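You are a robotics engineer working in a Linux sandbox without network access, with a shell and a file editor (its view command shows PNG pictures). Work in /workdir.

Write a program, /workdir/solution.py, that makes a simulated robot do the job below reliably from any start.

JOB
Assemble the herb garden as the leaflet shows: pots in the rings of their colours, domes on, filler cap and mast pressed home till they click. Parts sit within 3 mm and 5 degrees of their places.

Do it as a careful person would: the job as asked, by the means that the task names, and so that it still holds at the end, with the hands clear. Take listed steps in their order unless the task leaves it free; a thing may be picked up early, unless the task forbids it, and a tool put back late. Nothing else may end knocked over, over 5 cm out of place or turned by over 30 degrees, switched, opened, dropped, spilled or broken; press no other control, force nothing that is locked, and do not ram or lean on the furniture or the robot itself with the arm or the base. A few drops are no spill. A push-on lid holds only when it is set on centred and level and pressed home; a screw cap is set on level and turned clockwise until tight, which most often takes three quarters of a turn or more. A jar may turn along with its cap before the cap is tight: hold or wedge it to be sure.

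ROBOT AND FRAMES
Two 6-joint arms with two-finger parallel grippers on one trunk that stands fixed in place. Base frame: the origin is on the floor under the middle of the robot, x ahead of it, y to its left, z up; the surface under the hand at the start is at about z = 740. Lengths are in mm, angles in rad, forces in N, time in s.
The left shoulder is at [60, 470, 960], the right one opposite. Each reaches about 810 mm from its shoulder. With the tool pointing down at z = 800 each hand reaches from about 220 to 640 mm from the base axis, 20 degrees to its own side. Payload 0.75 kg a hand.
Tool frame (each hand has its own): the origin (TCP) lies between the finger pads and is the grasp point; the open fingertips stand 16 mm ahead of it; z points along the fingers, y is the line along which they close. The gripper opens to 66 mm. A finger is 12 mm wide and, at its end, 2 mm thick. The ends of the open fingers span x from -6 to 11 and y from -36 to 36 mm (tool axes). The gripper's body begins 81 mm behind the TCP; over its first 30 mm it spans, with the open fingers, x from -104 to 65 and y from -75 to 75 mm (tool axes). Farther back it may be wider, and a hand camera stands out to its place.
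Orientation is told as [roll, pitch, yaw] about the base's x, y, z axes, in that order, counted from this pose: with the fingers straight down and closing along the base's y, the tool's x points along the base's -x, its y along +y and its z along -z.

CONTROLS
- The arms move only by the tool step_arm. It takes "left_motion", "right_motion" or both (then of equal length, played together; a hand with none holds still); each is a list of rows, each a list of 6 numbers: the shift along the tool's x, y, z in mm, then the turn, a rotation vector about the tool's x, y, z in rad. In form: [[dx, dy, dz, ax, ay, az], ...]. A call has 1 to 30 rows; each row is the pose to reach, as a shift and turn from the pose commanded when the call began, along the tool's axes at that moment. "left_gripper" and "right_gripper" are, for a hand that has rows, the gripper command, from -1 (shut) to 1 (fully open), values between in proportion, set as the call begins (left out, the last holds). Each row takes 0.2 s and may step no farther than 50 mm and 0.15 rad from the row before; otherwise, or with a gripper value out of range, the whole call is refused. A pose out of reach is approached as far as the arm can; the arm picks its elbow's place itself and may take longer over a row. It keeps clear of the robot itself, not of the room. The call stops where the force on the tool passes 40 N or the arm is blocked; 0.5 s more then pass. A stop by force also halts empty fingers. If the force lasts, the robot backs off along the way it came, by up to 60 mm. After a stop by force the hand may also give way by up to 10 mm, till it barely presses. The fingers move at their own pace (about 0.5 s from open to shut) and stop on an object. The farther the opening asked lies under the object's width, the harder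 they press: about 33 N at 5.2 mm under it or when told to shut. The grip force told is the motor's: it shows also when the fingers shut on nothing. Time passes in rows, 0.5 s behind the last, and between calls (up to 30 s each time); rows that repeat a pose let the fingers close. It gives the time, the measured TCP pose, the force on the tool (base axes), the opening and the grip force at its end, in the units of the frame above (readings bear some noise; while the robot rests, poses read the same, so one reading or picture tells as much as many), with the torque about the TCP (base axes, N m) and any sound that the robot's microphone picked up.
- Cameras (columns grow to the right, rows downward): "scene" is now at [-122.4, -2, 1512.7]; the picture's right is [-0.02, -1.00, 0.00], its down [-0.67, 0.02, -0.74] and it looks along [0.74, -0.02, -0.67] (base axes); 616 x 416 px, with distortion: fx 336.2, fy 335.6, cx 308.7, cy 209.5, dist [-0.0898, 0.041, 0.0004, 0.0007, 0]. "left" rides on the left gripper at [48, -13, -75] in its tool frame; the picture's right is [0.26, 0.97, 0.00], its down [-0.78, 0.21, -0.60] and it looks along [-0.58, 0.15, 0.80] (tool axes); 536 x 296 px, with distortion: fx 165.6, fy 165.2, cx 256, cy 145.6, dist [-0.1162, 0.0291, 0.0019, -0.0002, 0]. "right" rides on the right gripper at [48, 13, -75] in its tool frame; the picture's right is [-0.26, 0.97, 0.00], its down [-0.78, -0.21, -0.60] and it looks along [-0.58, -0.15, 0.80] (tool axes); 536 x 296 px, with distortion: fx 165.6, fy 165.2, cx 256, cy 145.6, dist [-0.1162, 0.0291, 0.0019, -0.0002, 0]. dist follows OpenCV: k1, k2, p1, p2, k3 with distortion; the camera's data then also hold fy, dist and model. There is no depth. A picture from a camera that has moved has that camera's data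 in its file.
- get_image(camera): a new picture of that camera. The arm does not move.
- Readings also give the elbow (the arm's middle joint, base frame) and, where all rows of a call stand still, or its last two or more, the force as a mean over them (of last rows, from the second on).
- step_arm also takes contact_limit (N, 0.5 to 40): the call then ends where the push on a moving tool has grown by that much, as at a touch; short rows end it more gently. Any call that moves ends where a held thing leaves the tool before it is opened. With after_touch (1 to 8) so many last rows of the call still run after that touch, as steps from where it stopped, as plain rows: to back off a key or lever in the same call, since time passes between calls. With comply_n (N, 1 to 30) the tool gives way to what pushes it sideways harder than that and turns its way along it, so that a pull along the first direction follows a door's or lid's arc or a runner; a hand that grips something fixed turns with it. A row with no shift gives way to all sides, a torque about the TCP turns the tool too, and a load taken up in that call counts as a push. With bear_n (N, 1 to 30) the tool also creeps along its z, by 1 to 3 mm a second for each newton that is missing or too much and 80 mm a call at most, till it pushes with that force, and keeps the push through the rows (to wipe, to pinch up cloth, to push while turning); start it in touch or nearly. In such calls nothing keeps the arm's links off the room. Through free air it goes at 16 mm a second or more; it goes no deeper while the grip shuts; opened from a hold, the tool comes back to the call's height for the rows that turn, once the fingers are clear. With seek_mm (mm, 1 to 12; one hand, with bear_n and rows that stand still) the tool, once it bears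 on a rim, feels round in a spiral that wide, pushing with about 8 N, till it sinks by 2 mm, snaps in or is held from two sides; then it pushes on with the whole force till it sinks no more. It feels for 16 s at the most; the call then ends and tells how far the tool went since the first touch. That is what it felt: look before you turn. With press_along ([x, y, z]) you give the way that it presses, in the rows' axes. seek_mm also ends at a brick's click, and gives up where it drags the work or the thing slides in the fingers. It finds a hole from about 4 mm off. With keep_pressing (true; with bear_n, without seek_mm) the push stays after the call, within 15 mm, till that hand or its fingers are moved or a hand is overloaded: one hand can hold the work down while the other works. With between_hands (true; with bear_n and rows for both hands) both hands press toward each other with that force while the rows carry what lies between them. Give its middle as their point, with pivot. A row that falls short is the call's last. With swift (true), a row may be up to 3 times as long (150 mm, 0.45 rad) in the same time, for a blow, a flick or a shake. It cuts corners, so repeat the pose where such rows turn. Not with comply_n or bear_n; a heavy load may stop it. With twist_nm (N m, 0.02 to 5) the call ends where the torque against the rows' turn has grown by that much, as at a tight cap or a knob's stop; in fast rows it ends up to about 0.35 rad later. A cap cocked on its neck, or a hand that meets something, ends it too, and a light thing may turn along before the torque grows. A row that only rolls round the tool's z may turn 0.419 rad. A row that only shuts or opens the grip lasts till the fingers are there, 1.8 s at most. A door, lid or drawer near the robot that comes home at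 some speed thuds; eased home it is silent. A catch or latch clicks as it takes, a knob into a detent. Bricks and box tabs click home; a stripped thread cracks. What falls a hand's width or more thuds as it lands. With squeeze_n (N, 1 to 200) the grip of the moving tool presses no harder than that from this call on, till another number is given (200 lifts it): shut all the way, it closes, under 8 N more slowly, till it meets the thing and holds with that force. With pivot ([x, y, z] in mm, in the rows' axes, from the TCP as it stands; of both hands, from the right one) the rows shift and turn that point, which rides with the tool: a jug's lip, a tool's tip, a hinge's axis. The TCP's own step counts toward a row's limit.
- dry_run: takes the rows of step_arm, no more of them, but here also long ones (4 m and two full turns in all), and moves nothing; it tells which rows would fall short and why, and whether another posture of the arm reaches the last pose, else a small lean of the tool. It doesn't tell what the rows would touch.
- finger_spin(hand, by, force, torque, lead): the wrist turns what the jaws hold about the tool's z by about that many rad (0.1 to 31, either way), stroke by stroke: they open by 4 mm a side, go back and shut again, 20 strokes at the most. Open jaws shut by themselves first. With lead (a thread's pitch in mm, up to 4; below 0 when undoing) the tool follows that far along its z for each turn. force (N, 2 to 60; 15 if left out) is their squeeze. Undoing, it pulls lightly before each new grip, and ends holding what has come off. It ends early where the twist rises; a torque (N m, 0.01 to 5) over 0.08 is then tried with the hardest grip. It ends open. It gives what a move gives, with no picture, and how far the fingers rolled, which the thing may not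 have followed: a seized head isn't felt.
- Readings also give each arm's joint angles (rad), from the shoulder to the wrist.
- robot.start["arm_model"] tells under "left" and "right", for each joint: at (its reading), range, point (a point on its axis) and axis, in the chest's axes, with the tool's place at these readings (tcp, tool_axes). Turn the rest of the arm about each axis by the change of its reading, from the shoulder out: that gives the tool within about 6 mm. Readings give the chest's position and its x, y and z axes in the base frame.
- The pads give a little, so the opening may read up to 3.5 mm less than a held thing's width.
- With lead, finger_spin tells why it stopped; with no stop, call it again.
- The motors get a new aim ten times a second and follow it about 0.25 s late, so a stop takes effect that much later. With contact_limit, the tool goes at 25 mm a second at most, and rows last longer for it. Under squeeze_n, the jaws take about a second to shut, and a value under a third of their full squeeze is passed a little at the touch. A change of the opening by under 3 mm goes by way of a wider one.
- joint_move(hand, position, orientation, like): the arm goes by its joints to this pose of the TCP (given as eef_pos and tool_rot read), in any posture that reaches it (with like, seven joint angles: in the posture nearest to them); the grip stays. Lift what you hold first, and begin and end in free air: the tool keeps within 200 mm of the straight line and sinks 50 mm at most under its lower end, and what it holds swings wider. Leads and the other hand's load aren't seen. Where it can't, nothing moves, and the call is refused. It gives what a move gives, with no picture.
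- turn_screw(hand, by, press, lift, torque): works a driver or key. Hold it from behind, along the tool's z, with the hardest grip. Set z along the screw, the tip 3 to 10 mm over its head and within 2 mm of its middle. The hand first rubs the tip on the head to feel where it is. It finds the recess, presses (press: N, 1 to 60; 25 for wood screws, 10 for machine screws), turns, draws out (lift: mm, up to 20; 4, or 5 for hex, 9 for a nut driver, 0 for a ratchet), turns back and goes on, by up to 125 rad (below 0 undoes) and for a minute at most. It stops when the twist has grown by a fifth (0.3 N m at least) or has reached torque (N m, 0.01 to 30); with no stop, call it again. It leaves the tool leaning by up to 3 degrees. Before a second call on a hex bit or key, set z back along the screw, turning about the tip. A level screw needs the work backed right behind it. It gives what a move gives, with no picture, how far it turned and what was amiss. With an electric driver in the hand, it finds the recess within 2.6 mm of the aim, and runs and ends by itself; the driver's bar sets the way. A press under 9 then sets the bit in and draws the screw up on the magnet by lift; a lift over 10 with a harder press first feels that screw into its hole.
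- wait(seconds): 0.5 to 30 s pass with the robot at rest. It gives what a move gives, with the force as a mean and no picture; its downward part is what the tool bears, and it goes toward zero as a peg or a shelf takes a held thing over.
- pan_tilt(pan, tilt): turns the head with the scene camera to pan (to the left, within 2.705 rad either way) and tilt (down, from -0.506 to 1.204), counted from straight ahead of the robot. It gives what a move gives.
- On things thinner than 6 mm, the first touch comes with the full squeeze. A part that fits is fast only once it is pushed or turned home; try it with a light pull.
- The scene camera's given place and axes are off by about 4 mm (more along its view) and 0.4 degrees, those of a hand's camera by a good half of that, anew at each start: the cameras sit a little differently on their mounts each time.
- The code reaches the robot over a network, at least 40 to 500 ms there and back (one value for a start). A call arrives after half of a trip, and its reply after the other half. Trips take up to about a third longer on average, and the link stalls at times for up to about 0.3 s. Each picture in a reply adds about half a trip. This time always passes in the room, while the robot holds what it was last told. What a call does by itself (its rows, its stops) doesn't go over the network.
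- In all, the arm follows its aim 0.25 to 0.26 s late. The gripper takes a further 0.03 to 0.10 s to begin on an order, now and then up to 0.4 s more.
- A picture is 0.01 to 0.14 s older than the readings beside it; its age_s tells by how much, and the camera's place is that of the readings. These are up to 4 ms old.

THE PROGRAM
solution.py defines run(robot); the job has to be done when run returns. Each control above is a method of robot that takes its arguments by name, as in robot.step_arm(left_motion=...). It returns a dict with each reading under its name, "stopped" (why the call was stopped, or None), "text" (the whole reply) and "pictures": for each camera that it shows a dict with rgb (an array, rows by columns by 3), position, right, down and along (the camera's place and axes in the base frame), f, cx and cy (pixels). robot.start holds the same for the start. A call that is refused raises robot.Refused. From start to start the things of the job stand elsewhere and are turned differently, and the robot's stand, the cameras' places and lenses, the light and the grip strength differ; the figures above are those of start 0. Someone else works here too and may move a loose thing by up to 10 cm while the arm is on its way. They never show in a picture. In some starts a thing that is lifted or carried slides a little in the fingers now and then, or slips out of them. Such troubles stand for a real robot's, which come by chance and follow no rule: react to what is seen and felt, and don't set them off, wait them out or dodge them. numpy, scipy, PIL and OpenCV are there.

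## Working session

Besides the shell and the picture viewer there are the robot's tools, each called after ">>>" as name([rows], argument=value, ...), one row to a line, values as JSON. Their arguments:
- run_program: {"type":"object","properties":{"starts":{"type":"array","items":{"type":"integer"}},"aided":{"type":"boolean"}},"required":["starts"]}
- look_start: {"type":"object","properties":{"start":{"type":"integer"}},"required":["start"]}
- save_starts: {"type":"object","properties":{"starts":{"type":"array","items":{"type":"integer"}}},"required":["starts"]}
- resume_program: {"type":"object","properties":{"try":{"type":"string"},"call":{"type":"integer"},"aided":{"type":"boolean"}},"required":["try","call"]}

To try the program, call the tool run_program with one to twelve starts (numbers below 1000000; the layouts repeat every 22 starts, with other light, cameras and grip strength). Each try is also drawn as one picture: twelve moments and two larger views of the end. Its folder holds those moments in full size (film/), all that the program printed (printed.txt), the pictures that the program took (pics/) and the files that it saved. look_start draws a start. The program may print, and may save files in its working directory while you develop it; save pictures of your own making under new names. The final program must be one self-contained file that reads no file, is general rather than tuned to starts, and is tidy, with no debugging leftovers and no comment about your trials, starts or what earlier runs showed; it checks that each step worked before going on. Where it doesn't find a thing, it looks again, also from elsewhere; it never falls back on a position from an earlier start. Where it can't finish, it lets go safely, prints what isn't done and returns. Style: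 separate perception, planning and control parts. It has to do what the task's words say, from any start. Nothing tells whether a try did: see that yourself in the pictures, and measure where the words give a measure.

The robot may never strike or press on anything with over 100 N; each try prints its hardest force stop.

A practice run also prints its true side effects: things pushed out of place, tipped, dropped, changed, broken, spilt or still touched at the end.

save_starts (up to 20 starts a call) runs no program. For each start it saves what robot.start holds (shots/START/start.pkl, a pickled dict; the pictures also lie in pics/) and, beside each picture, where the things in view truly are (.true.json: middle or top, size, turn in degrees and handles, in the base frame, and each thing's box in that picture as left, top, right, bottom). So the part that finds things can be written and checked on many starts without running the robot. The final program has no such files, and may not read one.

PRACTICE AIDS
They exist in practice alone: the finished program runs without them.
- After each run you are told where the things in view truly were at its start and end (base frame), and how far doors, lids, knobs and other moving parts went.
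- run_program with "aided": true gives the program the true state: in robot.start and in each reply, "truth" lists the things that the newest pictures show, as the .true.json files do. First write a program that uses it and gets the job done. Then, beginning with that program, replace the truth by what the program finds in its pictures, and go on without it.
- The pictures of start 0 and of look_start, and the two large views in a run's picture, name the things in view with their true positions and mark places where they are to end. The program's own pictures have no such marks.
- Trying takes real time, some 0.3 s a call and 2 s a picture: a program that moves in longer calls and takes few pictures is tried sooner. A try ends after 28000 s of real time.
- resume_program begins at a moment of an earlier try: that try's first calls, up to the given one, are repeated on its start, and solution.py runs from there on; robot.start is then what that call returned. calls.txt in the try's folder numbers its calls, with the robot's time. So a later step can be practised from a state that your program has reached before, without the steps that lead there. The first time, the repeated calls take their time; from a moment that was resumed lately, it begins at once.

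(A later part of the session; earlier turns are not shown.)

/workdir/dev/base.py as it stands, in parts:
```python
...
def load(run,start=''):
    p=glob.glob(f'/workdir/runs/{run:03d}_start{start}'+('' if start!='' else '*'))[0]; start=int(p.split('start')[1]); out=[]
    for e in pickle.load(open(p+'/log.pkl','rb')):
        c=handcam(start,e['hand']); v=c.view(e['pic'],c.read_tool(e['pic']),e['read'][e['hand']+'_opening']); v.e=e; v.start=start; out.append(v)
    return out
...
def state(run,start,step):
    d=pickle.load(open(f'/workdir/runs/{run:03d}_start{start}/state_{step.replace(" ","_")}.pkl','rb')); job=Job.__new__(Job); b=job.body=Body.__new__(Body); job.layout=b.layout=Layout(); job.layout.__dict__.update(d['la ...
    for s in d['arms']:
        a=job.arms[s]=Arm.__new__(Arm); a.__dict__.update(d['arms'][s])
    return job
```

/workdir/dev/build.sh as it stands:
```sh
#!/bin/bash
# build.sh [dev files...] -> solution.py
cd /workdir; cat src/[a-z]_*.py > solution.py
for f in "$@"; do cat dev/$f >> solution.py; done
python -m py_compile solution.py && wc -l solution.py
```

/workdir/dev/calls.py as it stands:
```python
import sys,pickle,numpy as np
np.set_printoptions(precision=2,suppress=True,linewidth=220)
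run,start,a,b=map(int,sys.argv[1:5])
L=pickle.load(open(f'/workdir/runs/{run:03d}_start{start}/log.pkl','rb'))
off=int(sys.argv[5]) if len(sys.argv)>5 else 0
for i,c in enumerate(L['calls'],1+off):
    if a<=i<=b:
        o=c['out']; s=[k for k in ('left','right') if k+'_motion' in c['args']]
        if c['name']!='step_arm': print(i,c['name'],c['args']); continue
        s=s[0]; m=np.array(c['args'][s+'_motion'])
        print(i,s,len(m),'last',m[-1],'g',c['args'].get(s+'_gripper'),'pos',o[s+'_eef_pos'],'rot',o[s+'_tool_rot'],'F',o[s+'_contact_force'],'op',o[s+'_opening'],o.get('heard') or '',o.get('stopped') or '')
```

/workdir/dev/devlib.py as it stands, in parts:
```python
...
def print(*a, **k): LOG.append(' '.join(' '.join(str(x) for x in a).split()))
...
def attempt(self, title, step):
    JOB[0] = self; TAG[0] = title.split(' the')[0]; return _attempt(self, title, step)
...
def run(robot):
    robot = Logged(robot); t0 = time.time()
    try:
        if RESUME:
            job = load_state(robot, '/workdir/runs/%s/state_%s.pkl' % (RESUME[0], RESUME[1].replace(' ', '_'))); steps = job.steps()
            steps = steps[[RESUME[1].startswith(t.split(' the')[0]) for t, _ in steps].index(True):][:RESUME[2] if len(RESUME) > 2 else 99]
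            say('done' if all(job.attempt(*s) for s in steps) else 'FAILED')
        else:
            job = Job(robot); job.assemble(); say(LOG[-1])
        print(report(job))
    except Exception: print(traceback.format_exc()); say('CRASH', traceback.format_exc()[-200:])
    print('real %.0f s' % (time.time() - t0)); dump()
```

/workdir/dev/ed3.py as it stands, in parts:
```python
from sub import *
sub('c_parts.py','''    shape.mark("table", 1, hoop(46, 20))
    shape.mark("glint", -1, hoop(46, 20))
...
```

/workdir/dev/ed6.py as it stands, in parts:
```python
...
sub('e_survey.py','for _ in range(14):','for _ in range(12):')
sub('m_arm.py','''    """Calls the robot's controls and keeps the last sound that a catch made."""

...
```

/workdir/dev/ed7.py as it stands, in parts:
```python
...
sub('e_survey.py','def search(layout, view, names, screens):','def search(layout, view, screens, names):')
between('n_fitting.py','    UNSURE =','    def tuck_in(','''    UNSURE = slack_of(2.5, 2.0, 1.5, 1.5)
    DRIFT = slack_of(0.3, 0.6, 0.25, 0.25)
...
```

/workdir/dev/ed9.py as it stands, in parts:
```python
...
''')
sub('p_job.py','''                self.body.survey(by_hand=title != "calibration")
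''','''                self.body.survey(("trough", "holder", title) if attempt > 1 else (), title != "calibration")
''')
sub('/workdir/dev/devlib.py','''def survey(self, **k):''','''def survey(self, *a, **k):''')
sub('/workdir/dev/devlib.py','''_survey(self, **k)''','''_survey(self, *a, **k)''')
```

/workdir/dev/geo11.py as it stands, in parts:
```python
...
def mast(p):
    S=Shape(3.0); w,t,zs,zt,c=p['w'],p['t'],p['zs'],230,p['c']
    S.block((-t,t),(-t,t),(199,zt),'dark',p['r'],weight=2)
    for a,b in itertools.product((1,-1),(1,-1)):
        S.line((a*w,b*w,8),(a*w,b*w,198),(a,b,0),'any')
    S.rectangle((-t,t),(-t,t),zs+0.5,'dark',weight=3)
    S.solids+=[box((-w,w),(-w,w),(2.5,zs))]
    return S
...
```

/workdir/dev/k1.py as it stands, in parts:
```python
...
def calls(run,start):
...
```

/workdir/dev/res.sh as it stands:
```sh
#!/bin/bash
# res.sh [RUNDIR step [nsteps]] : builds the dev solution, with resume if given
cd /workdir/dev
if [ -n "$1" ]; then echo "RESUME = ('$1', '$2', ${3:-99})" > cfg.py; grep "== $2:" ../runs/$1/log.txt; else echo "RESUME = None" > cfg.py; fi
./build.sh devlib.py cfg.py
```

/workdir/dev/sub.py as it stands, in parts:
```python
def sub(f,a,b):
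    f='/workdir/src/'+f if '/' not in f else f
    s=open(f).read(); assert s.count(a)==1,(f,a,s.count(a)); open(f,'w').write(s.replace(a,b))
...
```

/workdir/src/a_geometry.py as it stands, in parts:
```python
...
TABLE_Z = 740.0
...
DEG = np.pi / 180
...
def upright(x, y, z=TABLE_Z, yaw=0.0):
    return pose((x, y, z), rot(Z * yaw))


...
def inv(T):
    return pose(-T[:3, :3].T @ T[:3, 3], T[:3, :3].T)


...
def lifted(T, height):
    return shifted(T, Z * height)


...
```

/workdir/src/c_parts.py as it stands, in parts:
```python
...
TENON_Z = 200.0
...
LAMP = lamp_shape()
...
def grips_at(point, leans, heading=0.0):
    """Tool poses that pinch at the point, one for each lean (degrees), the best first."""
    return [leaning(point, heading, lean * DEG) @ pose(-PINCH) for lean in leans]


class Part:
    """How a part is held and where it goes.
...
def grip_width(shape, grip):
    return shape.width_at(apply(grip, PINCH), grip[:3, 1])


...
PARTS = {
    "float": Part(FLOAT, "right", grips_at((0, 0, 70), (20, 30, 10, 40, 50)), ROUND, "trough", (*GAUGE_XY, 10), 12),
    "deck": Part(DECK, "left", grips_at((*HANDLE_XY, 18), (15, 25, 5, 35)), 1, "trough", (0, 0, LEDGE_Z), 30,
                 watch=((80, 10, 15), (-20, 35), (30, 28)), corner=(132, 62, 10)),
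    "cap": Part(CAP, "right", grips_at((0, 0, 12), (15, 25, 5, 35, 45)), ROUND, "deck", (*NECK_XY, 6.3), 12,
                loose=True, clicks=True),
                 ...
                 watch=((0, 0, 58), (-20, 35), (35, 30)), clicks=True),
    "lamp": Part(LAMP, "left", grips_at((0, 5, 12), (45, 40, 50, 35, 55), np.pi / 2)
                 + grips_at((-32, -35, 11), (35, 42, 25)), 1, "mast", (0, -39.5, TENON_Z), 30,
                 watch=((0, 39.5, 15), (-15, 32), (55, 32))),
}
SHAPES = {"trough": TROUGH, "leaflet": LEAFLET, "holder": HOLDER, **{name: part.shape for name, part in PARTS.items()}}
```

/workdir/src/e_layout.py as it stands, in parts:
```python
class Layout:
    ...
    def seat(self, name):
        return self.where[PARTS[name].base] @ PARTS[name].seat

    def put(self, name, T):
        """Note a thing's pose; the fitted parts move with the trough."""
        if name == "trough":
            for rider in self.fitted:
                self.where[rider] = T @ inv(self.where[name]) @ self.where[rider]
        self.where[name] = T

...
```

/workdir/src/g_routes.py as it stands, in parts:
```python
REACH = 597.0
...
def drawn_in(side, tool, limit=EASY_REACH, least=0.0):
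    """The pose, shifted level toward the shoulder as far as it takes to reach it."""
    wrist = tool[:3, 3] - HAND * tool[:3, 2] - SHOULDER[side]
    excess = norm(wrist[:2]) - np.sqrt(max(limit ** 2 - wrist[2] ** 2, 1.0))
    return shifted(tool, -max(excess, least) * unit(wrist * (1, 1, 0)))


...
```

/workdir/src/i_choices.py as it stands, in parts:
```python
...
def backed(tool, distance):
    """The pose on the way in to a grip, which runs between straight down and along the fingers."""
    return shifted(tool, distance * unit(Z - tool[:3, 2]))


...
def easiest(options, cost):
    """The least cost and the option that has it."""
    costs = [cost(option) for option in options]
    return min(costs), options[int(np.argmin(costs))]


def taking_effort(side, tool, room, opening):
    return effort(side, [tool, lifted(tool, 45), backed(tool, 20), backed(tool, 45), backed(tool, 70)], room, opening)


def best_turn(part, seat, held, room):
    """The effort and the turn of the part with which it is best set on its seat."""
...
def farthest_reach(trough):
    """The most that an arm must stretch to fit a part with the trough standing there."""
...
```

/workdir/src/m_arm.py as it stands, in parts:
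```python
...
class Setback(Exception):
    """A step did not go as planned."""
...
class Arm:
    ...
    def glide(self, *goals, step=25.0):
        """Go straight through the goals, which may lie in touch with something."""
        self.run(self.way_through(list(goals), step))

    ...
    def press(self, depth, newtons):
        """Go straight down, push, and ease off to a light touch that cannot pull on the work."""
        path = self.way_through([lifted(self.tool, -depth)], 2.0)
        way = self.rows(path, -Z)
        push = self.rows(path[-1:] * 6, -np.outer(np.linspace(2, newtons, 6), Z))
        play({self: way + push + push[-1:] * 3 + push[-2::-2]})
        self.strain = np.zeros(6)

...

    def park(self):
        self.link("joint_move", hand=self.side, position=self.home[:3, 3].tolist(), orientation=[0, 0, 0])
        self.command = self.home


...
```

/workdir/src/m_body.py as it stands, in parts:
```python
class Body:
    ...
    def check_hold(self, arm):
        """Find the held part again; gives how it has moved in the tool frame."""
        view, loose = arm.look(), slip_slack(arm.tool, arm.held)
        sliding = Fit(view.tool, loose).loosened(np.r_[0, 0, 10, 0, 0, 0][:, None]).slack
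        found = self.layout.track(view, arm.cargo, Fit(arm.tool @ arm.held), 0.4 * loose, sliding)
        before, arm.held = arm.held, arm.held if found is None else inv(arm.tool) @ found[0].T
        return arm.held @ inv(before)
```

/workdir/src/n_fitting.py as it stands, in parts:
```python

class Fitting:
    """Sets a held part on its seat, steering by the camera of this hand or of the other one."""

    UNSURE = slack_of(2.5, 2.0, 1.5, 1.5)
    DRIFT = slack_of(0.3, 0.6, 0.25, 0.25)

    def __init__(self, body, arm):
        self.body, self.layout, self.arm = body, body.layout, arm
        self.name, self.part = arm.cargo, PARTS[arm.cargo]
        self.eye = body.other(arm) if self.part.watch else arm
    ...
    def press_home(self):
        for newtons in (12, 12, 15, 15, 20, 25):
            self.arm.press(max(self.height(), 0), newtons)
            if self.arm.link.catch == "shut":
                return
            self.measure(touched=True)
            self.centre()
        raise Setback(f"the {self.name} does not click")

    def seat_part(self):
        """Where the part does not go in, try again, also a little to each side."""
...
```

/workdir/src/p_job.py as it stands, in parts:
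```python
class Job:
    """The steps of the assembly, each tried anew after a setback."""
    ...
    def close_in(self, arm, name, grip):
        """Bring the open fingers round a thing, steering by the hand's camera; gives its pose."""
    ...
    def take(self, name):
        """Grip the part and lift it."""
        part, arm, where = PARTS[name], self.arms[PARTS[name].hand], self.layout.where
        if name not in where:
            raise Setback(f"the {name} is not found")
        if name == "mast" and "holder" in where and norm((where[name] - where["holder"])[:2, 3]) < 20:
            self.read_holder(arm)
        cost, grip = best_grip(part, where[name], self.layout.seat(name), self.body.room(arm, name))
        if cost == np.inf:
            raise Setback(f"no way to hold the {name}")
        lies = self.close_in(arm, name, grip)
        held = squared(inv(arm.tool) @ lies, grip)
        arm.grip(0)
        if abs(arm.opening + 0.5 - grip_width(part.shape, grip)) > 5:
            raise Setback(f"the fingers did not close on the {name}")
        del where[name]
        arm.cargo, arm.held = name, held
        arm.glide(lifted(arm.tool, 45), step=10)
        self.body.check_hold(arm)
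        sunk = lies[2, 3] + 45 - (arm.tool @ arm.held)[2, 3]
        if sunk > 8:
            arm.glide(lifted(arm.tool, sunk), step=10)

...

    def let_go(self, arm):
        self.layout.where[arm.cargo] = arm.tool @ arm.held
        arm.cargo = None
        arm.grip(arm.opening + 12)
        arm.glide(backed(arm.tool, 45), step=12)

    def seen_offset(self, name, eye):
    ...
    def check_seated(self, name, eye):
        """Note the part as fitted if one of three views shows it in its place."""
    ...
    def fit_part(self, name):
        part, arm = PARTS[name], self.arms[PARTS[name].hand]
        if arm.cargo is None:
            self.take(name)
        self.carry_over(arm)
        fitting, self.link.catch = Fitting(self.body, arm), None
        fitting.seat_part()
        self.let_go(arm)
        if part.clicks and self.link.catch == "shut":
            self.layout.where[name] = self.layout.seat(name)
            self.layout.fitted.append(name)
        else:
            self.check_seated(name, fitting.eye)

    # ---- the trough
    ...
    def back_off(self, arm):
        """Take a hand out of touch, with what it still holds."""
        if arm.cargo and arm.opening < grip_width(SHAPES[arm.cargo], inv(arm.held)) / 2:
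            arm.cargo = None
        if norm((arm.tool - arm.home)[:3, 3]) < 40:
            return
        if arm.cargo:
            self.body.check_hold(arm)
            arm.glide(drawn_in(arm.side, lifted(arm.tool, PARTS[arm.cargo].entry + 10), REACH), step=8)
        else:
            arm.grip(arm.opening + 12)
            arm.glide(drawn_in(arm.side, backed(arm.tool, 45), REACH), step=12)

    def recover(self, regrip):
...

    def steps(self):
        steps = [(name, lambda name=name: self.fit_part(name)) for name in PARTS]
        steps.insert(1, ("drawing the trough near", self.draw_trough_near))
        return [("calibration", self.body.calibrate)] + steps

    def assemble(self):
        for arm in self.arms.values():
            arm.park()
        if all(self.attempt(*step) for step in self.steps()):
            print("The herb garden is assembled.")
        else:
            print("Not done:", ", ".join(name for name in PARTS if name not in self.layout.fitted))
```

View /workdir/runs/020_start6/film.png

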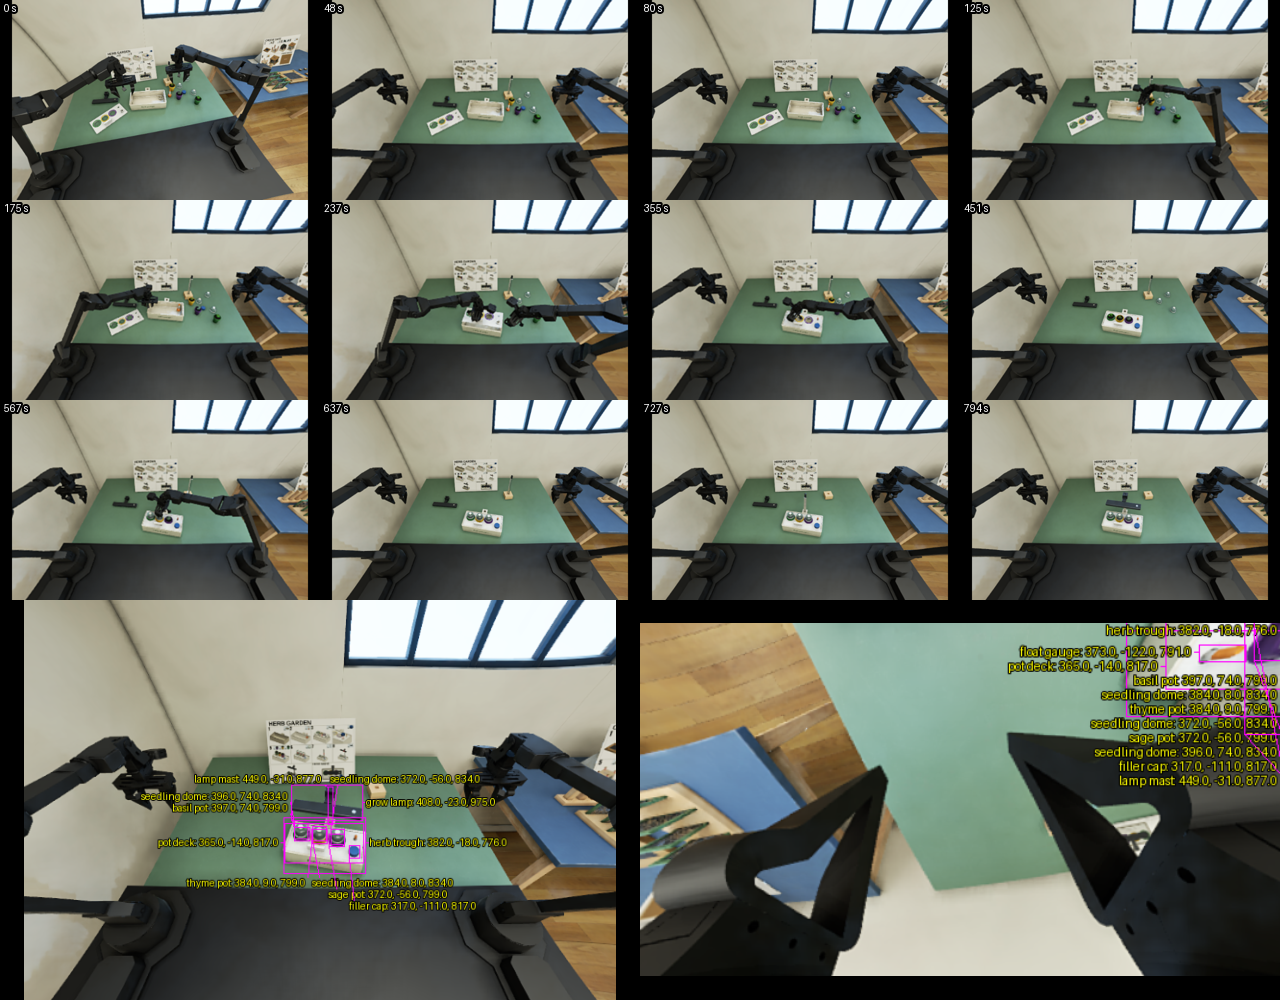

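```bash
cd /workdir/dev && cat sub.py && cat > ed1.py <<'E'
from sub import *
sub('c_parts.py','''"lamp": Part(LAMP, "left", grips_at((0, 5, 12), (45, 40, 50, 35, 55), np.pi / 2)
                 + grips_at((-32, -35, 11), (35, 42, 25)), 1, "mast", (0, -39.5, TENON_Z), 30,
                 watch=((0, 39.5, 15), (-15, 32), (55, 32))),
}
''','''"lamp": Part(LAMP, "left", grips_at((0, 9, 13.5), (45, 40, 49, 35), np.pi / 2)
                 + grips_at((-32, -35, 11), (35, 42, 25)), 1, "mast", (0, -39.5, TENON_Z), 30,
                 watch=((0, 39.5, 15), (-15, 32), (55, 32))),
}
# The grips by which a catch is pressed shut once more; the lamp's collar passes the push on to the mast.
PRESS_GRIPS = {"cap": PARTS["cap"].grips, "mast": PARTS["mast"].grips,
               "lamp": grips_at((0, 39.5, 24), (45, 52, 35), np.pi / 2) + grips_at((0, 39.5, 24), (35, 45, 25))}
''')
sub('p_job.py','''        del where[name]
        arm.cargo, arm.held = name, held
''','''        del where[name]
        arm.cargo, arm.held = name, held
        if part.clicks:
            self.link.catch = "open"
''')
sub('p_job.py','''        fitting, self.link.catch = Fitting(self.body, arm), None
        fitting.seat_part()
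        self.let_go(arm)
        if part.clicks and self.link.catch == "shut":
            self.layout.where[name] = self.layout.seat(name)
            self.layout.fitted.append(name)
        else:
            self.check_seated(name, fitting.eye)
''','''        fitting = Fitting(self.body, arm)
        fitting.seat_part()
        self.let_go(arm)
        if name not in self.layout.fitted:
            self.check_seated(name, fitting.eye)

    def press_again(self):
        """Shut the catch that has sprung open, which is the one shut last."""
        name = [name for name in self.layout.fitted if name in PRESS_GRIPS][-1]
        part, arm = PARTS[name], self.arms[PARTS[name].hand]
        lies, room = self.layout.where[name], self.body.room(arm, name, "mast")
        cost, grip = easiest([turn @ grip for grip in PRESS_GRIPS[name] for turn in part.turns[::2]],
                             lambda g: taking_effort(arm.side, lies @ g, room, grip_width(part.shape, g) + 12))
        if cost == np.inf:
            raise Setback(f"no way to hold the {name}")
        self.close_in(arm, name, grip)
        arm.grip(0)
        for newtons in PUSHES:
            if self.link.catch == "open":
                arm.press(0, newtons)
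        arm.release()
        if self.link.catch == "open":
            raise Setback(f"no click under the {name}")
''')
sub('p_job.py','''        self.layout.where[arm.cargo] = arm.tool @ arm.held
        arm.cargo = None
        arm.grip(arm.opening + 12)
        arm.glide(backed(arm.tool, 45), step=12)
''','''        """Leave the held part where it is; one that has clicked home is fitted."""
        name, arm.cargo = arm.cargo, None
        self.layout.where[name] = arm.tool @ arm.held
        if self.clicked(name):
            self.layout.where[name] = self.layout.seat(name)
            self.layout.fitted.append(name)
        arm.release()
''')
sub('p_job.py','''    def let_go(self, arm):
''','''    def clicked(self, name):
        return PARTS[name].clicks and self.link.catch == "shut"

    def let_go(self, arm):
''')
sub('p_job.py','''        if arm.cargo:
            self.body.check_hold(arm)
            arm.glide(drawn_in(arm.side, lifted(arm.tool, PARTS[arm.cargo].entry + 10), REACH), step=8)
        else:
            arm.grip(arm.opening + 12)
            arm.glide(drawn_in(arm.side, backed(arm.tool, 45), REACH), step=12)
''','''        if arm.cargo is None:
            arm.release()
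        elif self.clicked(arm.cargo):
            self.let_go(arm)
        else:
            self.body.check_hold(arm)
            arm.glide(drawn_in(arm.side, lifted(arm.tool, PARTS[arm.cargo].entry + 10), REACH), step=8)
''')
sub('p_job.py','''        if all(self.attempt(*step) for step in self.steps()):
            print("The herb garden is assembled.")
        else:
            print("Not done:", ", ".join(name for name in PARTS if name not in self.layout.fitted))
''','''        if all(self.attempt(*step) and self.secure() for step in self.steps()):
            return print("The herb garden is assembled.")
        undone = [name for name in PARTS if name not in self.layout.fitted]
        print("Not done:", ", ".join(undone + ["a catch is open"] * (self.link.catch == "open")))
''')
sub('p_job.py','''    def steps(self):
''','''    def secure(self):
        return self.link.catch != "open" or self.attempt("pressing home", self.press_again)

    def steps(self):
''')
sub('m_arm.py','''    def park(self):
''','''    def release(self):
        self.grip(self.opening + 12)
        self.glide(drawn_in(self.side, backed(self.tool, 45), REACH), step=12)

    def park(self):
''')
sub('n_fitting.py','''        for newtons in (12, 12, 15, 15, 20, 25):
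''','''        for newtons in PUSHES:
''')
sub('n_fitting.py','''class Fitting:
''','''PUSHES = (12, 12, 15, 15, 20, 25)


class Fitting:
''')
E
python ed1.py && sed -i "s/all(job.attempt(\*s) for s in steps)/job.secure() and all(job.attempt(*s) and job.secure() for s in steps)/" devlib.py && cat ../src/g_routes.py ../src/f_kinematics.py
```

```text
def sub(f,a,b):
    f='/workdir/src/'+f if '/' not in f else f
    s=open(f).read(); assert s.count(a)==1,(f,a,s.count(a)); open(f,'w').write(s.replace(a,b))
def between(f,a,b,new):
    """replace from the start of a up to (not including) b; b=None: to the end"""
    f='/workdir/src/'+f if '/' not in f else f
    s=open(f).read(); assert s.count(a)==1,(f,a,s.count(a)); i=s.index(a); j=len(s) if b is None else s.index(b,i+1); open(f,'w').write(s[:i]+new+s[j:])


REACH = 597.0
EASY_REACH = 575.0
CRUISE_Z = TABLE_Z + 125


def bearing(side, point):
    return float(np.arctan2(*(point[:2] - SHOULDER[side][:2])[::-1]))


def stretch(side, tool):
    return norm(tool[:3, 3] - HAND * tool[:3, 2] - SHOULDER[side])


def posture(side, tool, near=np.array([0.0, 0, 1.5, 0, 1.2, 0]), spare=1.0):
    """Joint angles for the pose that keep some reserve (spare from 0 to 1) to the arm's limits, or None."""
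    wrist = tool[:3, 3] - HAND * tool[:3, 2] - SHOULDER[side]
    if not 250 + 30 * spare < norm(wrist) < REACH + 7 * (1 - spare) or norm(wrist[:2]) < 170 + 30 * spare:
        return None
    q = joint_angles(side, tool, near)
    if q is None or abs(q[4]) < 0.1 * spare or np.minimum(q - JOINT_LOW, JOINT_HIGH - q).min() < 0.03 * spare:
        return None
    return q


def drawn_in(side, tool, limit=EASY_REACH, least=0.0):
    """The pose, shifted level toward the shoulder as far as it takes to reach it."""
    wrist = tool[:3, 3] - HAND * tool[:3, 2] - SHOULDER[side]
    excess = norm(wrist[:2]) - np.sqrt(max(limit ** 2 - wrist[2] ** 2, 1.0))
    return shifted(tool, -max(excess, least) * unit(wrist * (1, 1, 0)))


def viewpoint(side, target, distance, heading, lean, spin=0.0, aim=18 * DEG):
    """A tool pose whose camera has the target in the clear, ahead of the fingers."""
    tool = leaning((0, 0, 0), heading, lean, spin)
    camera = np.array([48, 13 if side == "right" else -13, -75])
    return drawn_in(side, shifted(tool, target - apply(tool, camera + distance * (rot(-Y * aim) @ Z))))


def straight(start, goal, step=25.0):
    """The poses after the start on the straight way to the goal."""
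    twist = twist_between(start, goal)
    count = int(max(1, np.ceil(norm(twist[:3]) / step), np.ceil(norm(twist[3:]) / (0.004 * step))))
    return [nudged(start, twist * k / count) for k in range(1, count + 1)]


def follow(side, q, poses, spare=1.0):
    """The joint angles that go through the poses without a jump, or None."""
    path = []
    for tool in poses:
        following = posture(side, tool, q, spare)
        if following is None or np.abs(following - q).max() > 0.45:
            return None
        path.append(q := following)
    return path


def finger_points():
    lines = [((x0, y0, 15.6), (x1, y1, z1)) for x0, x1, z1 in ((-3, -25, -52), (3.6, 0, -48), (9.5, 21, -40))
             for y0, y1 in ((0, 5.5), (3.2, 26.5))]
    blade = np.vstack([np.linspace(a, b, 9) for a, b in lines])
    return np.vstack([blade, lattice((-20, 3, 26), (7, 26.5), (-55, -70))])


FINGER_POINTS = finger_points()
HAND_BALLS = np.array([(x, y, -96, 17) for x in (-25, 0, 25) for y in np.linspace(-60, 60, 6)]
                      + [(48, y, -86, 19) for y in (-13, 13)]
                      + [(x, y, z, 20) for x in (-55, -85) for y in (-12, 12) for z in (-100, -130)]
                      + [(0, 0, -140, 45), (0, 0, -195, 45)], float)


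def arm_balls(side, q, opening, cargo=None):
    """Rows of x, y, z and radius that cover the arm and its cargo (points in the tool frame)."""
    tool, points, _ = chain(side, q)
    finger = FINGER_POINTS + Y * opening / 2
    dots = np.vstack([finger, finger * (1, -1, 1)] + ([] if cargo is None else [cargo]))
    links = np.vstack([np.linspace(points[1], points[2], 5)[1:], np.linspace(points[2], points[3], 6)])
    return np.vstack([np.c_[apply(tool, dots), np.zeros(len(dots))],
                      np.c_[apply(tool, HAND_BALLS[:, :3]), HAND_BALLS[:, 3]],
                      np.c_[links, np.full(len(links), 42.0)]])


def clearance(things, centres, radii=0.0):
    """How far each ball is from the posed shapes, up to 50 mm."""
    radii = np.broadcast_to(radii, len(centres))
    gap = np.full(len(centres), 50.0)
    for shape, T in things:
        local = apply(inv(T), centres)
        for solid in shape.solids:
            near = (np.maximum(solid.low - local, local - solid.high).max(1) < radii + 50).nonzero()
            gap[near] = np.minimum(gap[near], solid.distance(local[near]) - radii[near])
    return gap


class Room:
    """What an arm must keep clear of: the table, its own stand, posed shapes and the other arm."""

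    def __init__(self, things, other_arm):
        self.things = things + [(STAND, np.eye(4))]
        self.other_arm = other_arm[other_arm[:, 3] > 0]

    def gaps(self, balls):
        """The least clearance of each set of balls."""
        balls = np.asarray(balls)
        centres, radii = balls[..., :3].reshape(-1, 3), balls[..., 3].ravel()
        apart = (cdist(centres, self.other_arm[:, :3]) - self.other_arm[:, 3]).min(1) - 15
        gap = np.minimum(clearance(self.things, centres, radii), np.minimum(apart, centres[:, 2] - TABLE_Z) - radii)
        return gap.reshape(len(balls), -1).min(1)


def leg(side, q, goal):
    """Joint angles to the goal: on the straight way, or by the joints where the wrist would turn over on it."""
    last = posture(side, goal, spare=0.5)
    path = follow(side, q, straight(chain(side, q)[0], goal), 0.5)
    if path is None or not np.allclose(path[-1], last):
        path = list(np.linspace(q, last, 2 + int(np.abs(last - q).max() / 0.07))[1:])
    return path


def route(side, q, goal, room, opening, cargo=None, margin=30.0):
    """Joint angles along a way to the goal that keeps clear of the room, or None."""
    start, last = chain(side, q)[0], posture(side, goal, spare=0.5)
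    if last is None:
        return None
    near = norm((goal - start)[:2, 3]) < 60
    ways = [[goal]] if near or min(start[2, 3], goal[2, 3]) > CRUISE_Z else []
    lifts = [(rise, back) for rise in (0, 40, 80, 130, 200, 280) for back in (0, 60, 140)]
    for rise, back in sorted(lifts, key=lambda lift: lift[0] + 1.5 * lift[1]):
        height = min(max(start[2, 3], goal[2, 3], 0 if near else CRUISE_Z) + rise, 1120)
        above = [drawn_in(side, shifted(T, Z * max(height - T[2, 3], 0)), REACH - 10, back) for T in (start, goal)]
        ways += [[above[1], goal], [above[0], goal], above + [goal]]
    first_gap, last_gap = room.gaps([arm_balls(side, end, opening, cargo) for end in (q, last)])
    best, least_lack = None, 0.6
    for way in ways:
        if any(posture(side, stop, spare=0.5) is None for stop in way):
            continue
        path = [q]
        for stop in way:
            path += leg(side, path[-1], stop)
        dense = np.array([p for a, b in zip(path, path[1:]) for p in ((a + b) / 2, b)])
        balls = np.array([arm_balls(side, p, opening, cargo) for p in dense])
        tips = balls[:, 0, :3]
        near_start = first_gap - 2 + 0.15 * np.linalg.norm(tips - apply(start, FINGER_POINTS[0] + Y * opening / 2), axis=1)
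        near_goal = last_gap - 2 + 0.15 * np.linalg.norm(tips - tips[-1], axis=1)
        wanted = np.minimum(margin, np.minimum(near_start, near_goal))
        lack = ((wanted - room.gaps(balls)) / np.maximum(wanted, 4.0)).max()
        if lack <= 0:
            return path[1:]
        if lack < least_lack:
            best, least_lack = path[1:], lack
    return best


# ======================================================================
# Planning
# ======================================================================

SHOULDER = {"left": np.array([60.0, 470.0, 960.0]), "right": np.array([60.0, -470.0, 960.0])}
UPPER_ARM = np.array([60.0, 0.0, 300.0])
FOREARM = 300.0
HAND = 200.0
FLANGE = np.array([[0.0, 0, 1], [0, 1, 0], [-1, 0, 0]])
JOINT_LOW = np.array([-3.05, -1.81, 0.035, -3.05, -1.83, -3.05])
JOINT_HIGH = np.array([3.05, 1.22, 3.10, 3.05, 2.19, 3.05])


def chain(side, q):
    """The tool's pose, and each joint's point and axis, at the joint angles q."""
    hand = 1.0 if side == "right" else -1.0
    steps = ((hand * Z, 0.0, 0 * X), (Y, 0.0, UPPER_ARM), (Y, -np.pi / 2, FOREARM * X),
             (hand * X, 0.0, 0 * X), (Y, 0.0, 0 * X), (hand * X, 0.0, HAND * X))
    place, turn, points, axes = SHOULDER[side], np.eye(3), [], []
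    for angle, (axis, zero, link) in zip(q, steps):
        points.append(place)
        axes.append(turn @ axis)
        turn = turn @ rot(axis * (angle + zero))
        place = place + turn @ link
    return pose(place, turn @ FLANGE), np.array(points), np.array(axes)


def arm_jacobian(side, q):
    tool, points, axes = chain(side, q)
    return np.vstack([np.cross(axes, tool[:3, 3] - points).T, axes.T])


def joint_angles(side, tool, near):
    """The joint angles nearest to `near` that reach the pose, or None."""
    hand = 1.0 if side == "right" else -1.0
    wrist = tool[:3, 3] - HAND * tool[:3, 2] - SHOULDER[side]
    upper, span = norm(UPPER_ARM), norm(wrist)
    if not 100 < span < upper + FOREARM:
        return None
    crook = np.arctan2(UPPER_ARM[0], UPPER_ARM[2])
    bend = np.arccos((span ** 2 - upper ** 2 - FOREARM ** 2) / (2 * upper * FOREARM))
    lean = np.arctan2(norm(wrist[:2]), wrist[2]) - np.arctan2(FOREARM * np.sin(bend), upper + FOREARM * np.cos(bend))
    heading = np.arctan2(wrist[1], wrist[0])
    m = (rot(Z * heading) @ rot(Y * (lean + bend - np.pi / 2))).T @ tool[:3, :3] @ FLANGE.T
    options = [np.array([hand * heading, lean - crook, bend + crook,
                         hand * np.arctan2(flip * m[1, 0], -flip * m[2, 0]),
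                         flip * np.arccos(np.clip(m[0, 0], -1, 1)),
                         hand * np.arctan2(flip * m[0, 1], flip * m[0, 2])]) for flip in (1, -1)]
    q = min(options, key=lambda option: norm(option - near))
    return q if (q > JOINT_LOW).all() and (q < JOINT_HIGH).all() else None


def gravity_torque(side, q, load=0.0):
    """Roughly what each joint bears (N m) of the arm's weight and of a load (N) at the tool."""
    tool, points, axes = chain(side, q)
    weights = ((2, (points[1] + points[2]) / 2, 8.0), (3, (points[2] + points[3]) / 2, 8.0),
               (6, apply(tool, (-15, 0, -115)), 7.0), (6, tool[:3, 3], load))
    torque = np.zeros(6)
    for carriers, place, newtons in weights:
        torque[:carriers] += (np.cross(place - points, -Z * newtons) * axes).sum(1)[:carriers] / 1000
    return torque
```

```bash
cd /workdir/dev && python - <<'E'
from sub import *
sub('c_parts.py','''               "lamp": grips_at((0, 39.5, 24), (45, 52, 35), np.pi / 2) + grips_at((0, 39.5, 24), (35, 45, 25))}''','''               "lamp": grips_at((0, 39.5, 24), (35, 45, 52, 57), np.pi / 2)}''')
sub('/workdir/dev/devlib.py',"steps = job.steps()\n","steps = job.steps()\n            if 'HOOK' in globals(): HOOK(job)\n")
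E
cat > t1.py <<'E'
exec(open('base.py').read())
job=state(20,6,'lamp'); L=job.layout; arm=job.arms['left']
for x in (360,388,416):
  for y in (-40,0,30):
    for yaw in (-114,-102,-90):
        L.put('trough',upright(x,y,TABLE_Z,yaw*DEG)); lies=L.seat('lamp'); room=job.body.room(arm,'lamp','mast','leaflet','holder')
        part=PARTS['lamp']
        print(x,y,yaw,'reach %.0f'%farthest_reach(L.where['trough']),np.array([best_turn(part,lies,inv(g),room)[0] for g in part.grips]),np.array([taking_effort('left',lies@g,room,44) for g in PRESS_GRIPS['lamp']]))
E
python t1.py
```

```text
360 -40 -114 reach 566 [1.75 3.09 1.21 5.2  3.76 2.48  inf] [ inf 4.35 2.22 1.57]
360 -40 -102 reach 579 [3.21 4.77 2.36  inf 1.14 0.94 3.18] [ inf 5.85 3.56 2.58]
360 -40 -90 reach 593 [5.55  inf 4.51  inf 0.54 0.79 1.22] [ inf  inf 5.56 4.38]
360 0 -114 reach 561 [0.77 0.66 0.98 1.25 1.46 1.23 2.69] [3.79 1.04 0.96 1.32]
360 0 -102 reach 564 [0.97 1.24 1.12 2.08 0.82 1.07 0.9 ] [4.52 1.7  1.18 1.39]
360 0 -90 reach 559 [1.69 2.31 1.45 3.32 0.64 0.92 0.4 ] [5.46 2.71 1.8  1.59]
360 30 -114 reach 586 [0.82 0.6  1.06 0.45 1.06 1.27 1.23] [1.23 0.67 1.07 1.47]
360 30 -102 reach 589 [1.   0.79 1.2  0.7  0.9  1.16 0.63] [1.68 0.85 1.2  1.51]
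360 30 -90 reach 584 [1.14 1.   1.31 1.21 0.72 1.01 0.45] [2.28 1.14 1.31 1.56]
388 -40 -114 reach 577 [2.82 4.75 1.85  inf  inf 4.86  inf] [ inf  inf 3.48 2.3 ]
388 -40 -102 reach 589 [4.66  inf 3.45  inf 2.57 1.44  inf] [ inf  inf 5.15 3.73]
388 -40 -90 reach 604 [ inf  inf 6.1   inf 0.73 0.78 2.86] [ inf  inf  inf 5.99]
388 0 -114 reach 577 [0.72 1.13 0.88 2.37 3.09 2.18 5.22] [ inf 1.9  0.99 1.2 ]
388 0 -102 reach 580 [1.29 2.06 1.1  3.47 0.96 1.05 2.21] [ inf 2.84 1.57 1.37]
388 0 -90 reach 571 [2.5  3.55 1.96 5.04 0.64 0.91 0.7 ] [ inf 4.18 2.65 2.06]
388 30 -114 reach 601 [0.73 0.53 0.96 0.64 1.65 1.37 2.75] [2.55 0.64 0.95 1.36]
388 30 -102 reach 604 [0.91 0.76 1.11 1.17 0.9  1.14 0.94] [3.12 1.03 1.1  1.42]
388 30 -90 reach 596 [1.12 1.36 1.23 2.04 0.72 1.   0.47] [3.87 1.68 1.29 1.47]
416 -40 -114 reach 590 [4.49  inf 3.03  inf  inf  inf  inf] [ inf  inf 5.37 3.6 ]
416 -40 -102 reach 601 [ inf  inf 5.07  inf 5.12 3.12  inf] [ inf  inf  inf 5.44]
416 -40 -90 reach 616 [ inf  inf  inf  inf 1.84 0.9  5.46] [inf inf inf inf]
416 0 -114 reach 594 [1.12 2.22 0.84 4.19 6.01 4.49  inf] [ inf 3.45 1.57 1.2 ]
416 0 -102 reach 596 [2.13 3.49 1.51 5.54 2.13 1.34 4.61] [ inf 4.65 2.55 1.82]
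416 0 -90 reach 584 [3.87 5.41 2.97  inf 0.67 0.89 1.96] [ inf  inf 4.09 3.07]
416 30 -114 reach 617 [0.64 0.64 0.85 1.48 3.56 2.66 5.48] [4.67 1.18 0.84 1.22]
416 30 -102 reach 620 [0.87 1.24 1.01 2.3  1.12 1.11 2.34] [5.36 1.86 1.11 1.3 ]
416 30 -90 reach 609 [1.56 2.29 1.31 3.52 0.72 0.98 0.75] [ inf 2.88 1.76 1.51]
```

```bash
cd /workdir/dev && cat > cfg.py <<'E'
RESUME = ('020_start6', 'lamp', 1)
def HOOK(job):
    if job.link.start['time_s'] > 780:
        job.layout.where['lamp'] = job.layout.seat('lamp'); job.layout.fitted.append('lamp'); job.link.catch = 'open'
        for a in job.arms.values(): a.park()
        Job.fit_part = lambda self, name: None
E
./build.sh devlib.py cfg.py
```

```text
2171 solution.py
```

>>> resume_program(try="020_start6", call=437, aided=true)

```text
start 6: the program ran to its end; ended at 819 s after 16 calls; force stops 0; side effects: none; picture: runs/021_start6/film.png
truly, at the start (base frame, mm): herb trough middle [506.0, -43.0, 776.0], turned -97.0 degrees; float gauge middle [521.0, -230.0, 781.0], turned -79.0 degrees; pot deck middle [405.0, 277.0, 755.0], turned -57.0 degrees; basil pot middle [401.0, -430.0, 777.0], turned -68.0 degrees; seedling dome middle [510.0, -444.0, 761.0], turned -105.0 degrees; thyme pot middle [591.0, -267.0, 777.0], turned -84.0 degrees; seedling dome middle [614.0, -348.0, 761.0], turned -104.0 degrees; sage pot middle [483.0, -300.0, 777.0], turned -86.0 degrees; seedling dome middle [697.0, -449.0, 761.0], turned -68.0 degrees; grow lamp middle [612.0, 315.0, 755.0], turned -96.0 degrees; filler cap middle [535.0, -365.0, 748.0], turned -86.0 degrees; lamp mast middle [686.0, -256.0, 863.0], turned -83.0 degrees; mast holder middle [686.0, -256.0, 760.0], turned -83.0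 degrees
truly, at the end (base frame, mm): herb trough middle [382.0, -18.0, 776.0], turned -101.0 degrees; float gauge middle [373.0, -122.0, 791.0], turned -44.0 degrees; pot deck middle [364.0, -14.0, 817.0], turned -101.0 degrees; basil pot middle [395.0, 73.0, 799.0], turned 58.0 degrees; seedling dome middle [557.0, -479.0, 761.0], turned -103.0 degrees; thyme pot middle [382.0, 9.0, 799.0], turned -64.0 degrees; seedling dome middle [372.0, -57.0, 834.0], turned -69.0 degrees; sage pot middle [371.0, -57.0, 799.0], turned -67.0 degrees; seedling dome middle [395.0, 73.0, 834.0], turned 2.0 degrees; grow lamp middle [411.0, -24.0, 976.0], turned -101.0 degrees; filler cap middle [317.0, -111.0, 817.0], turned -66.0 degrees; lamp mast middle [450.0, -32.0, 877.0], turned -11.0 degrees
done
```

```bash
cd /workdir && ls runs/ | tail -5 && cut -c1-220 runs/021_start6/log.txt; cat runs/021_start6/calls.txt | tail -20 | cut -c1-150; python - <<'E'
import pickle
L=pickle.load(open('runs/021_start6/log.pkl','rb'))
print([ (t['name'],t['centre']) for t in L['views'][0]['truth']])
E
grep -n "dome" runs/020_start6/log.txt | grep -v " off " | cut -c1-160
```

```text
020_start12
020_start3
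020_start6
020_start8
021_start6
== pressing home: call 400, t=792
v3 close_in lamp [-0.44 -0.36 1.4 -0.55 0.21 -0.23] lean 59 trough 0.00/0 | mast 0.00/0 | lamp 0.94/100 | trough 0.00/0 | mast 0.00/0 | lamp 0.81/97 | trough 0.00/0 | mast 0.00/0 | lamp 0.85/103
[409 step_arm] ['heard: snap']
== lamp: call 412, t=819
{'float': 'TRUE [-0.19 -0.49 0. ] tilt 0', 'deck': 'TRUE [-0.49 0.07 0. ] tilt 0', 'cap': 'TRUE [-0.31 0.44 0.2 ] tilt 0', 'green pot': 'TRUE [ 0.19 -0.1 -0.5 ] tilt 0', 'yellow pot': 'TRUE [-0.5 -0.65 -0.5 ] tilt 0', 'p
real 46 s
434 780.5 s step_arm
435 780.7 s get_image
436 786.9 s step_arm
437 790.6 s step_arm
438 791.6 s joint_move
439 792.5 s joint_move
440 792.7 s get_image
441 798.2 s step_arm
442 798.4 s get_image
443 800.7 s step_arm
444 800.9 s get_image
445 802.7 s step_arm
446 802.8 s get_image
447 804.9 s step_arm
448 808.4 s step_arm
449 810.8 s step_arm
450 812.4 s step_arm
451 818.7 s step_arm
452 818.8 s get_image
453 819.3 s get_image
[('herb trough', [382.0, -18.0, 776.0]), ('float gauge', [373.0, -122.0, 791.0]), ('pot deck', [364.0, -14.0, 817.0]), ('basil pot', [395.0, 73.0, 799.0]), ('seedling dome', [557.0, -479.0, 761.0]), ('thyme pot', [382.0, 9.0, 799.0]), ('seedling dome', [372.0, -57.0, 834.0]), ('sage pot', [371.0, -57.0, 799.0]), ('seedling dome', [395.0, 73.0, 834.0]), ('grow lamp', [408.0, -23.0, 975.0]), ('filler cap', [317.0, -111.0, 817.0]), ('lamp mast', [449.0, -31.0, 877.0])]
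3:cal [array([ 0.28, -0.14, 0.2 , 1.28, -1.23, 1.42]), array([ 0.86, -0.51, 0.36, -2.75, 1.59, 3.6 ])] trough 0.87/384 | trough 0.94/362 | trough 0.86/370 | tro
84:== green dome: call 247, t=451
85:v113 close_in green dome [ 0.19 0.23 0.48 -0.29 0.35 -0.01] lean 25 green dome 0.87/77 | green dome 0.80/69 | green dome 0.80/67
86:v114 holds green dome opening 46.1 tilt 0.6 slip [ 1.43 -0.14 -0.33] 0.3 green dome 0.81/64
95:v123 seated [-1.06 0.24 0.34 -0.17 0.66 -0. ] trough 0.98/141 | deck 0.93/62 | green dome 0.81/66
96:== yellow dome: call 279, t=511
97:v127 close_in yellow dome [-0.54 0.08 -1.04 0.01 0.19 -0.06] lean 15 green dome 0.81/72 | green dome 0.85/68 | green dome 0.81/67
98:v128 holds yellow dome opening 45.1 tilt 0.4 slip [ 1.89 -0.1 -0.52] 0.1 green dome 0.88/70
110:v140 seated [ 0.03 0.85 0.13 0.22 0.88 -0. ] trough 0.96/180 | deck 0.94/97 | green dome 0.78/63 | green dome 0.83/61
111:== purple dome: call 316, t=575
112:v144 close_in purple dome [ 0.35 -0.74 -1.25 -0.02 0.03 -0.1 ] lean 15 green dome 0.84/73 | green dome 0.86/73 | green dome 0.92/78
113:v145 holds purple dome opening 46.4 tilt 0.2 slip [ 1.1 -0.13 -0.57] 0.4 green dome 0.93/73
125:v157 seated [-0.52 1.84 0.77 0.71 -0.05 -0. ] trough 0.96/223 | deck 0.78/70 | green dome 0.83/67
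161:{'float': '', 'deck': 'TRUE [-0.68 1.05 0. ] tilt 0', 'cap': 'TRUE [-0.31 0.44 0.2 ] tilt 0', 'green pot': 'TRUE [-1.17 1.67 -0.5 ] tilt 0', 'yellow pot': '
```

View /workdir/runs/021_start6/film.png

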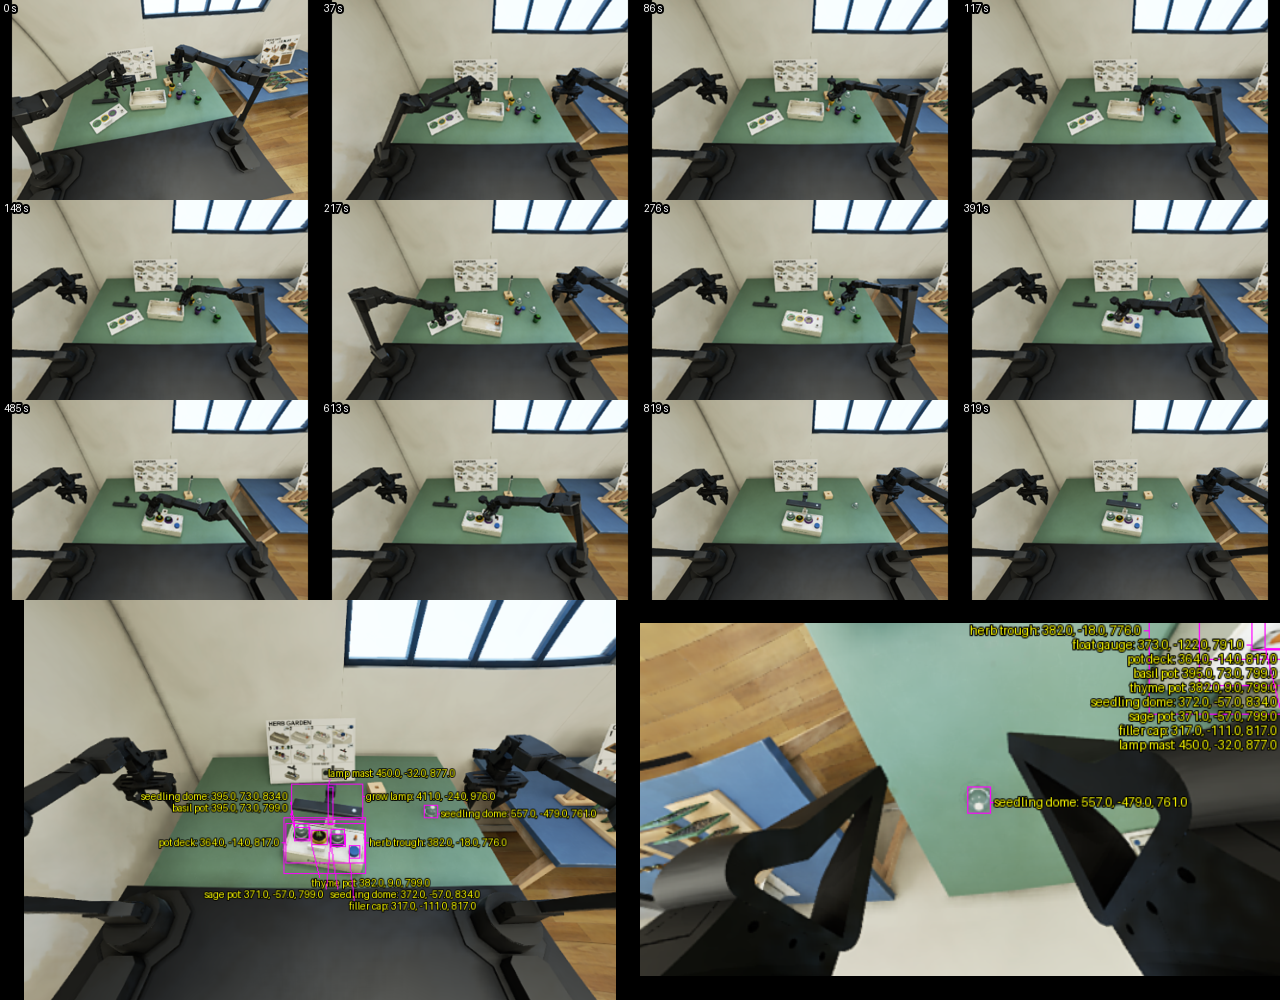

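```bash
cd /workdir
dev/res.sh
```

```text
2166 solution.py
```

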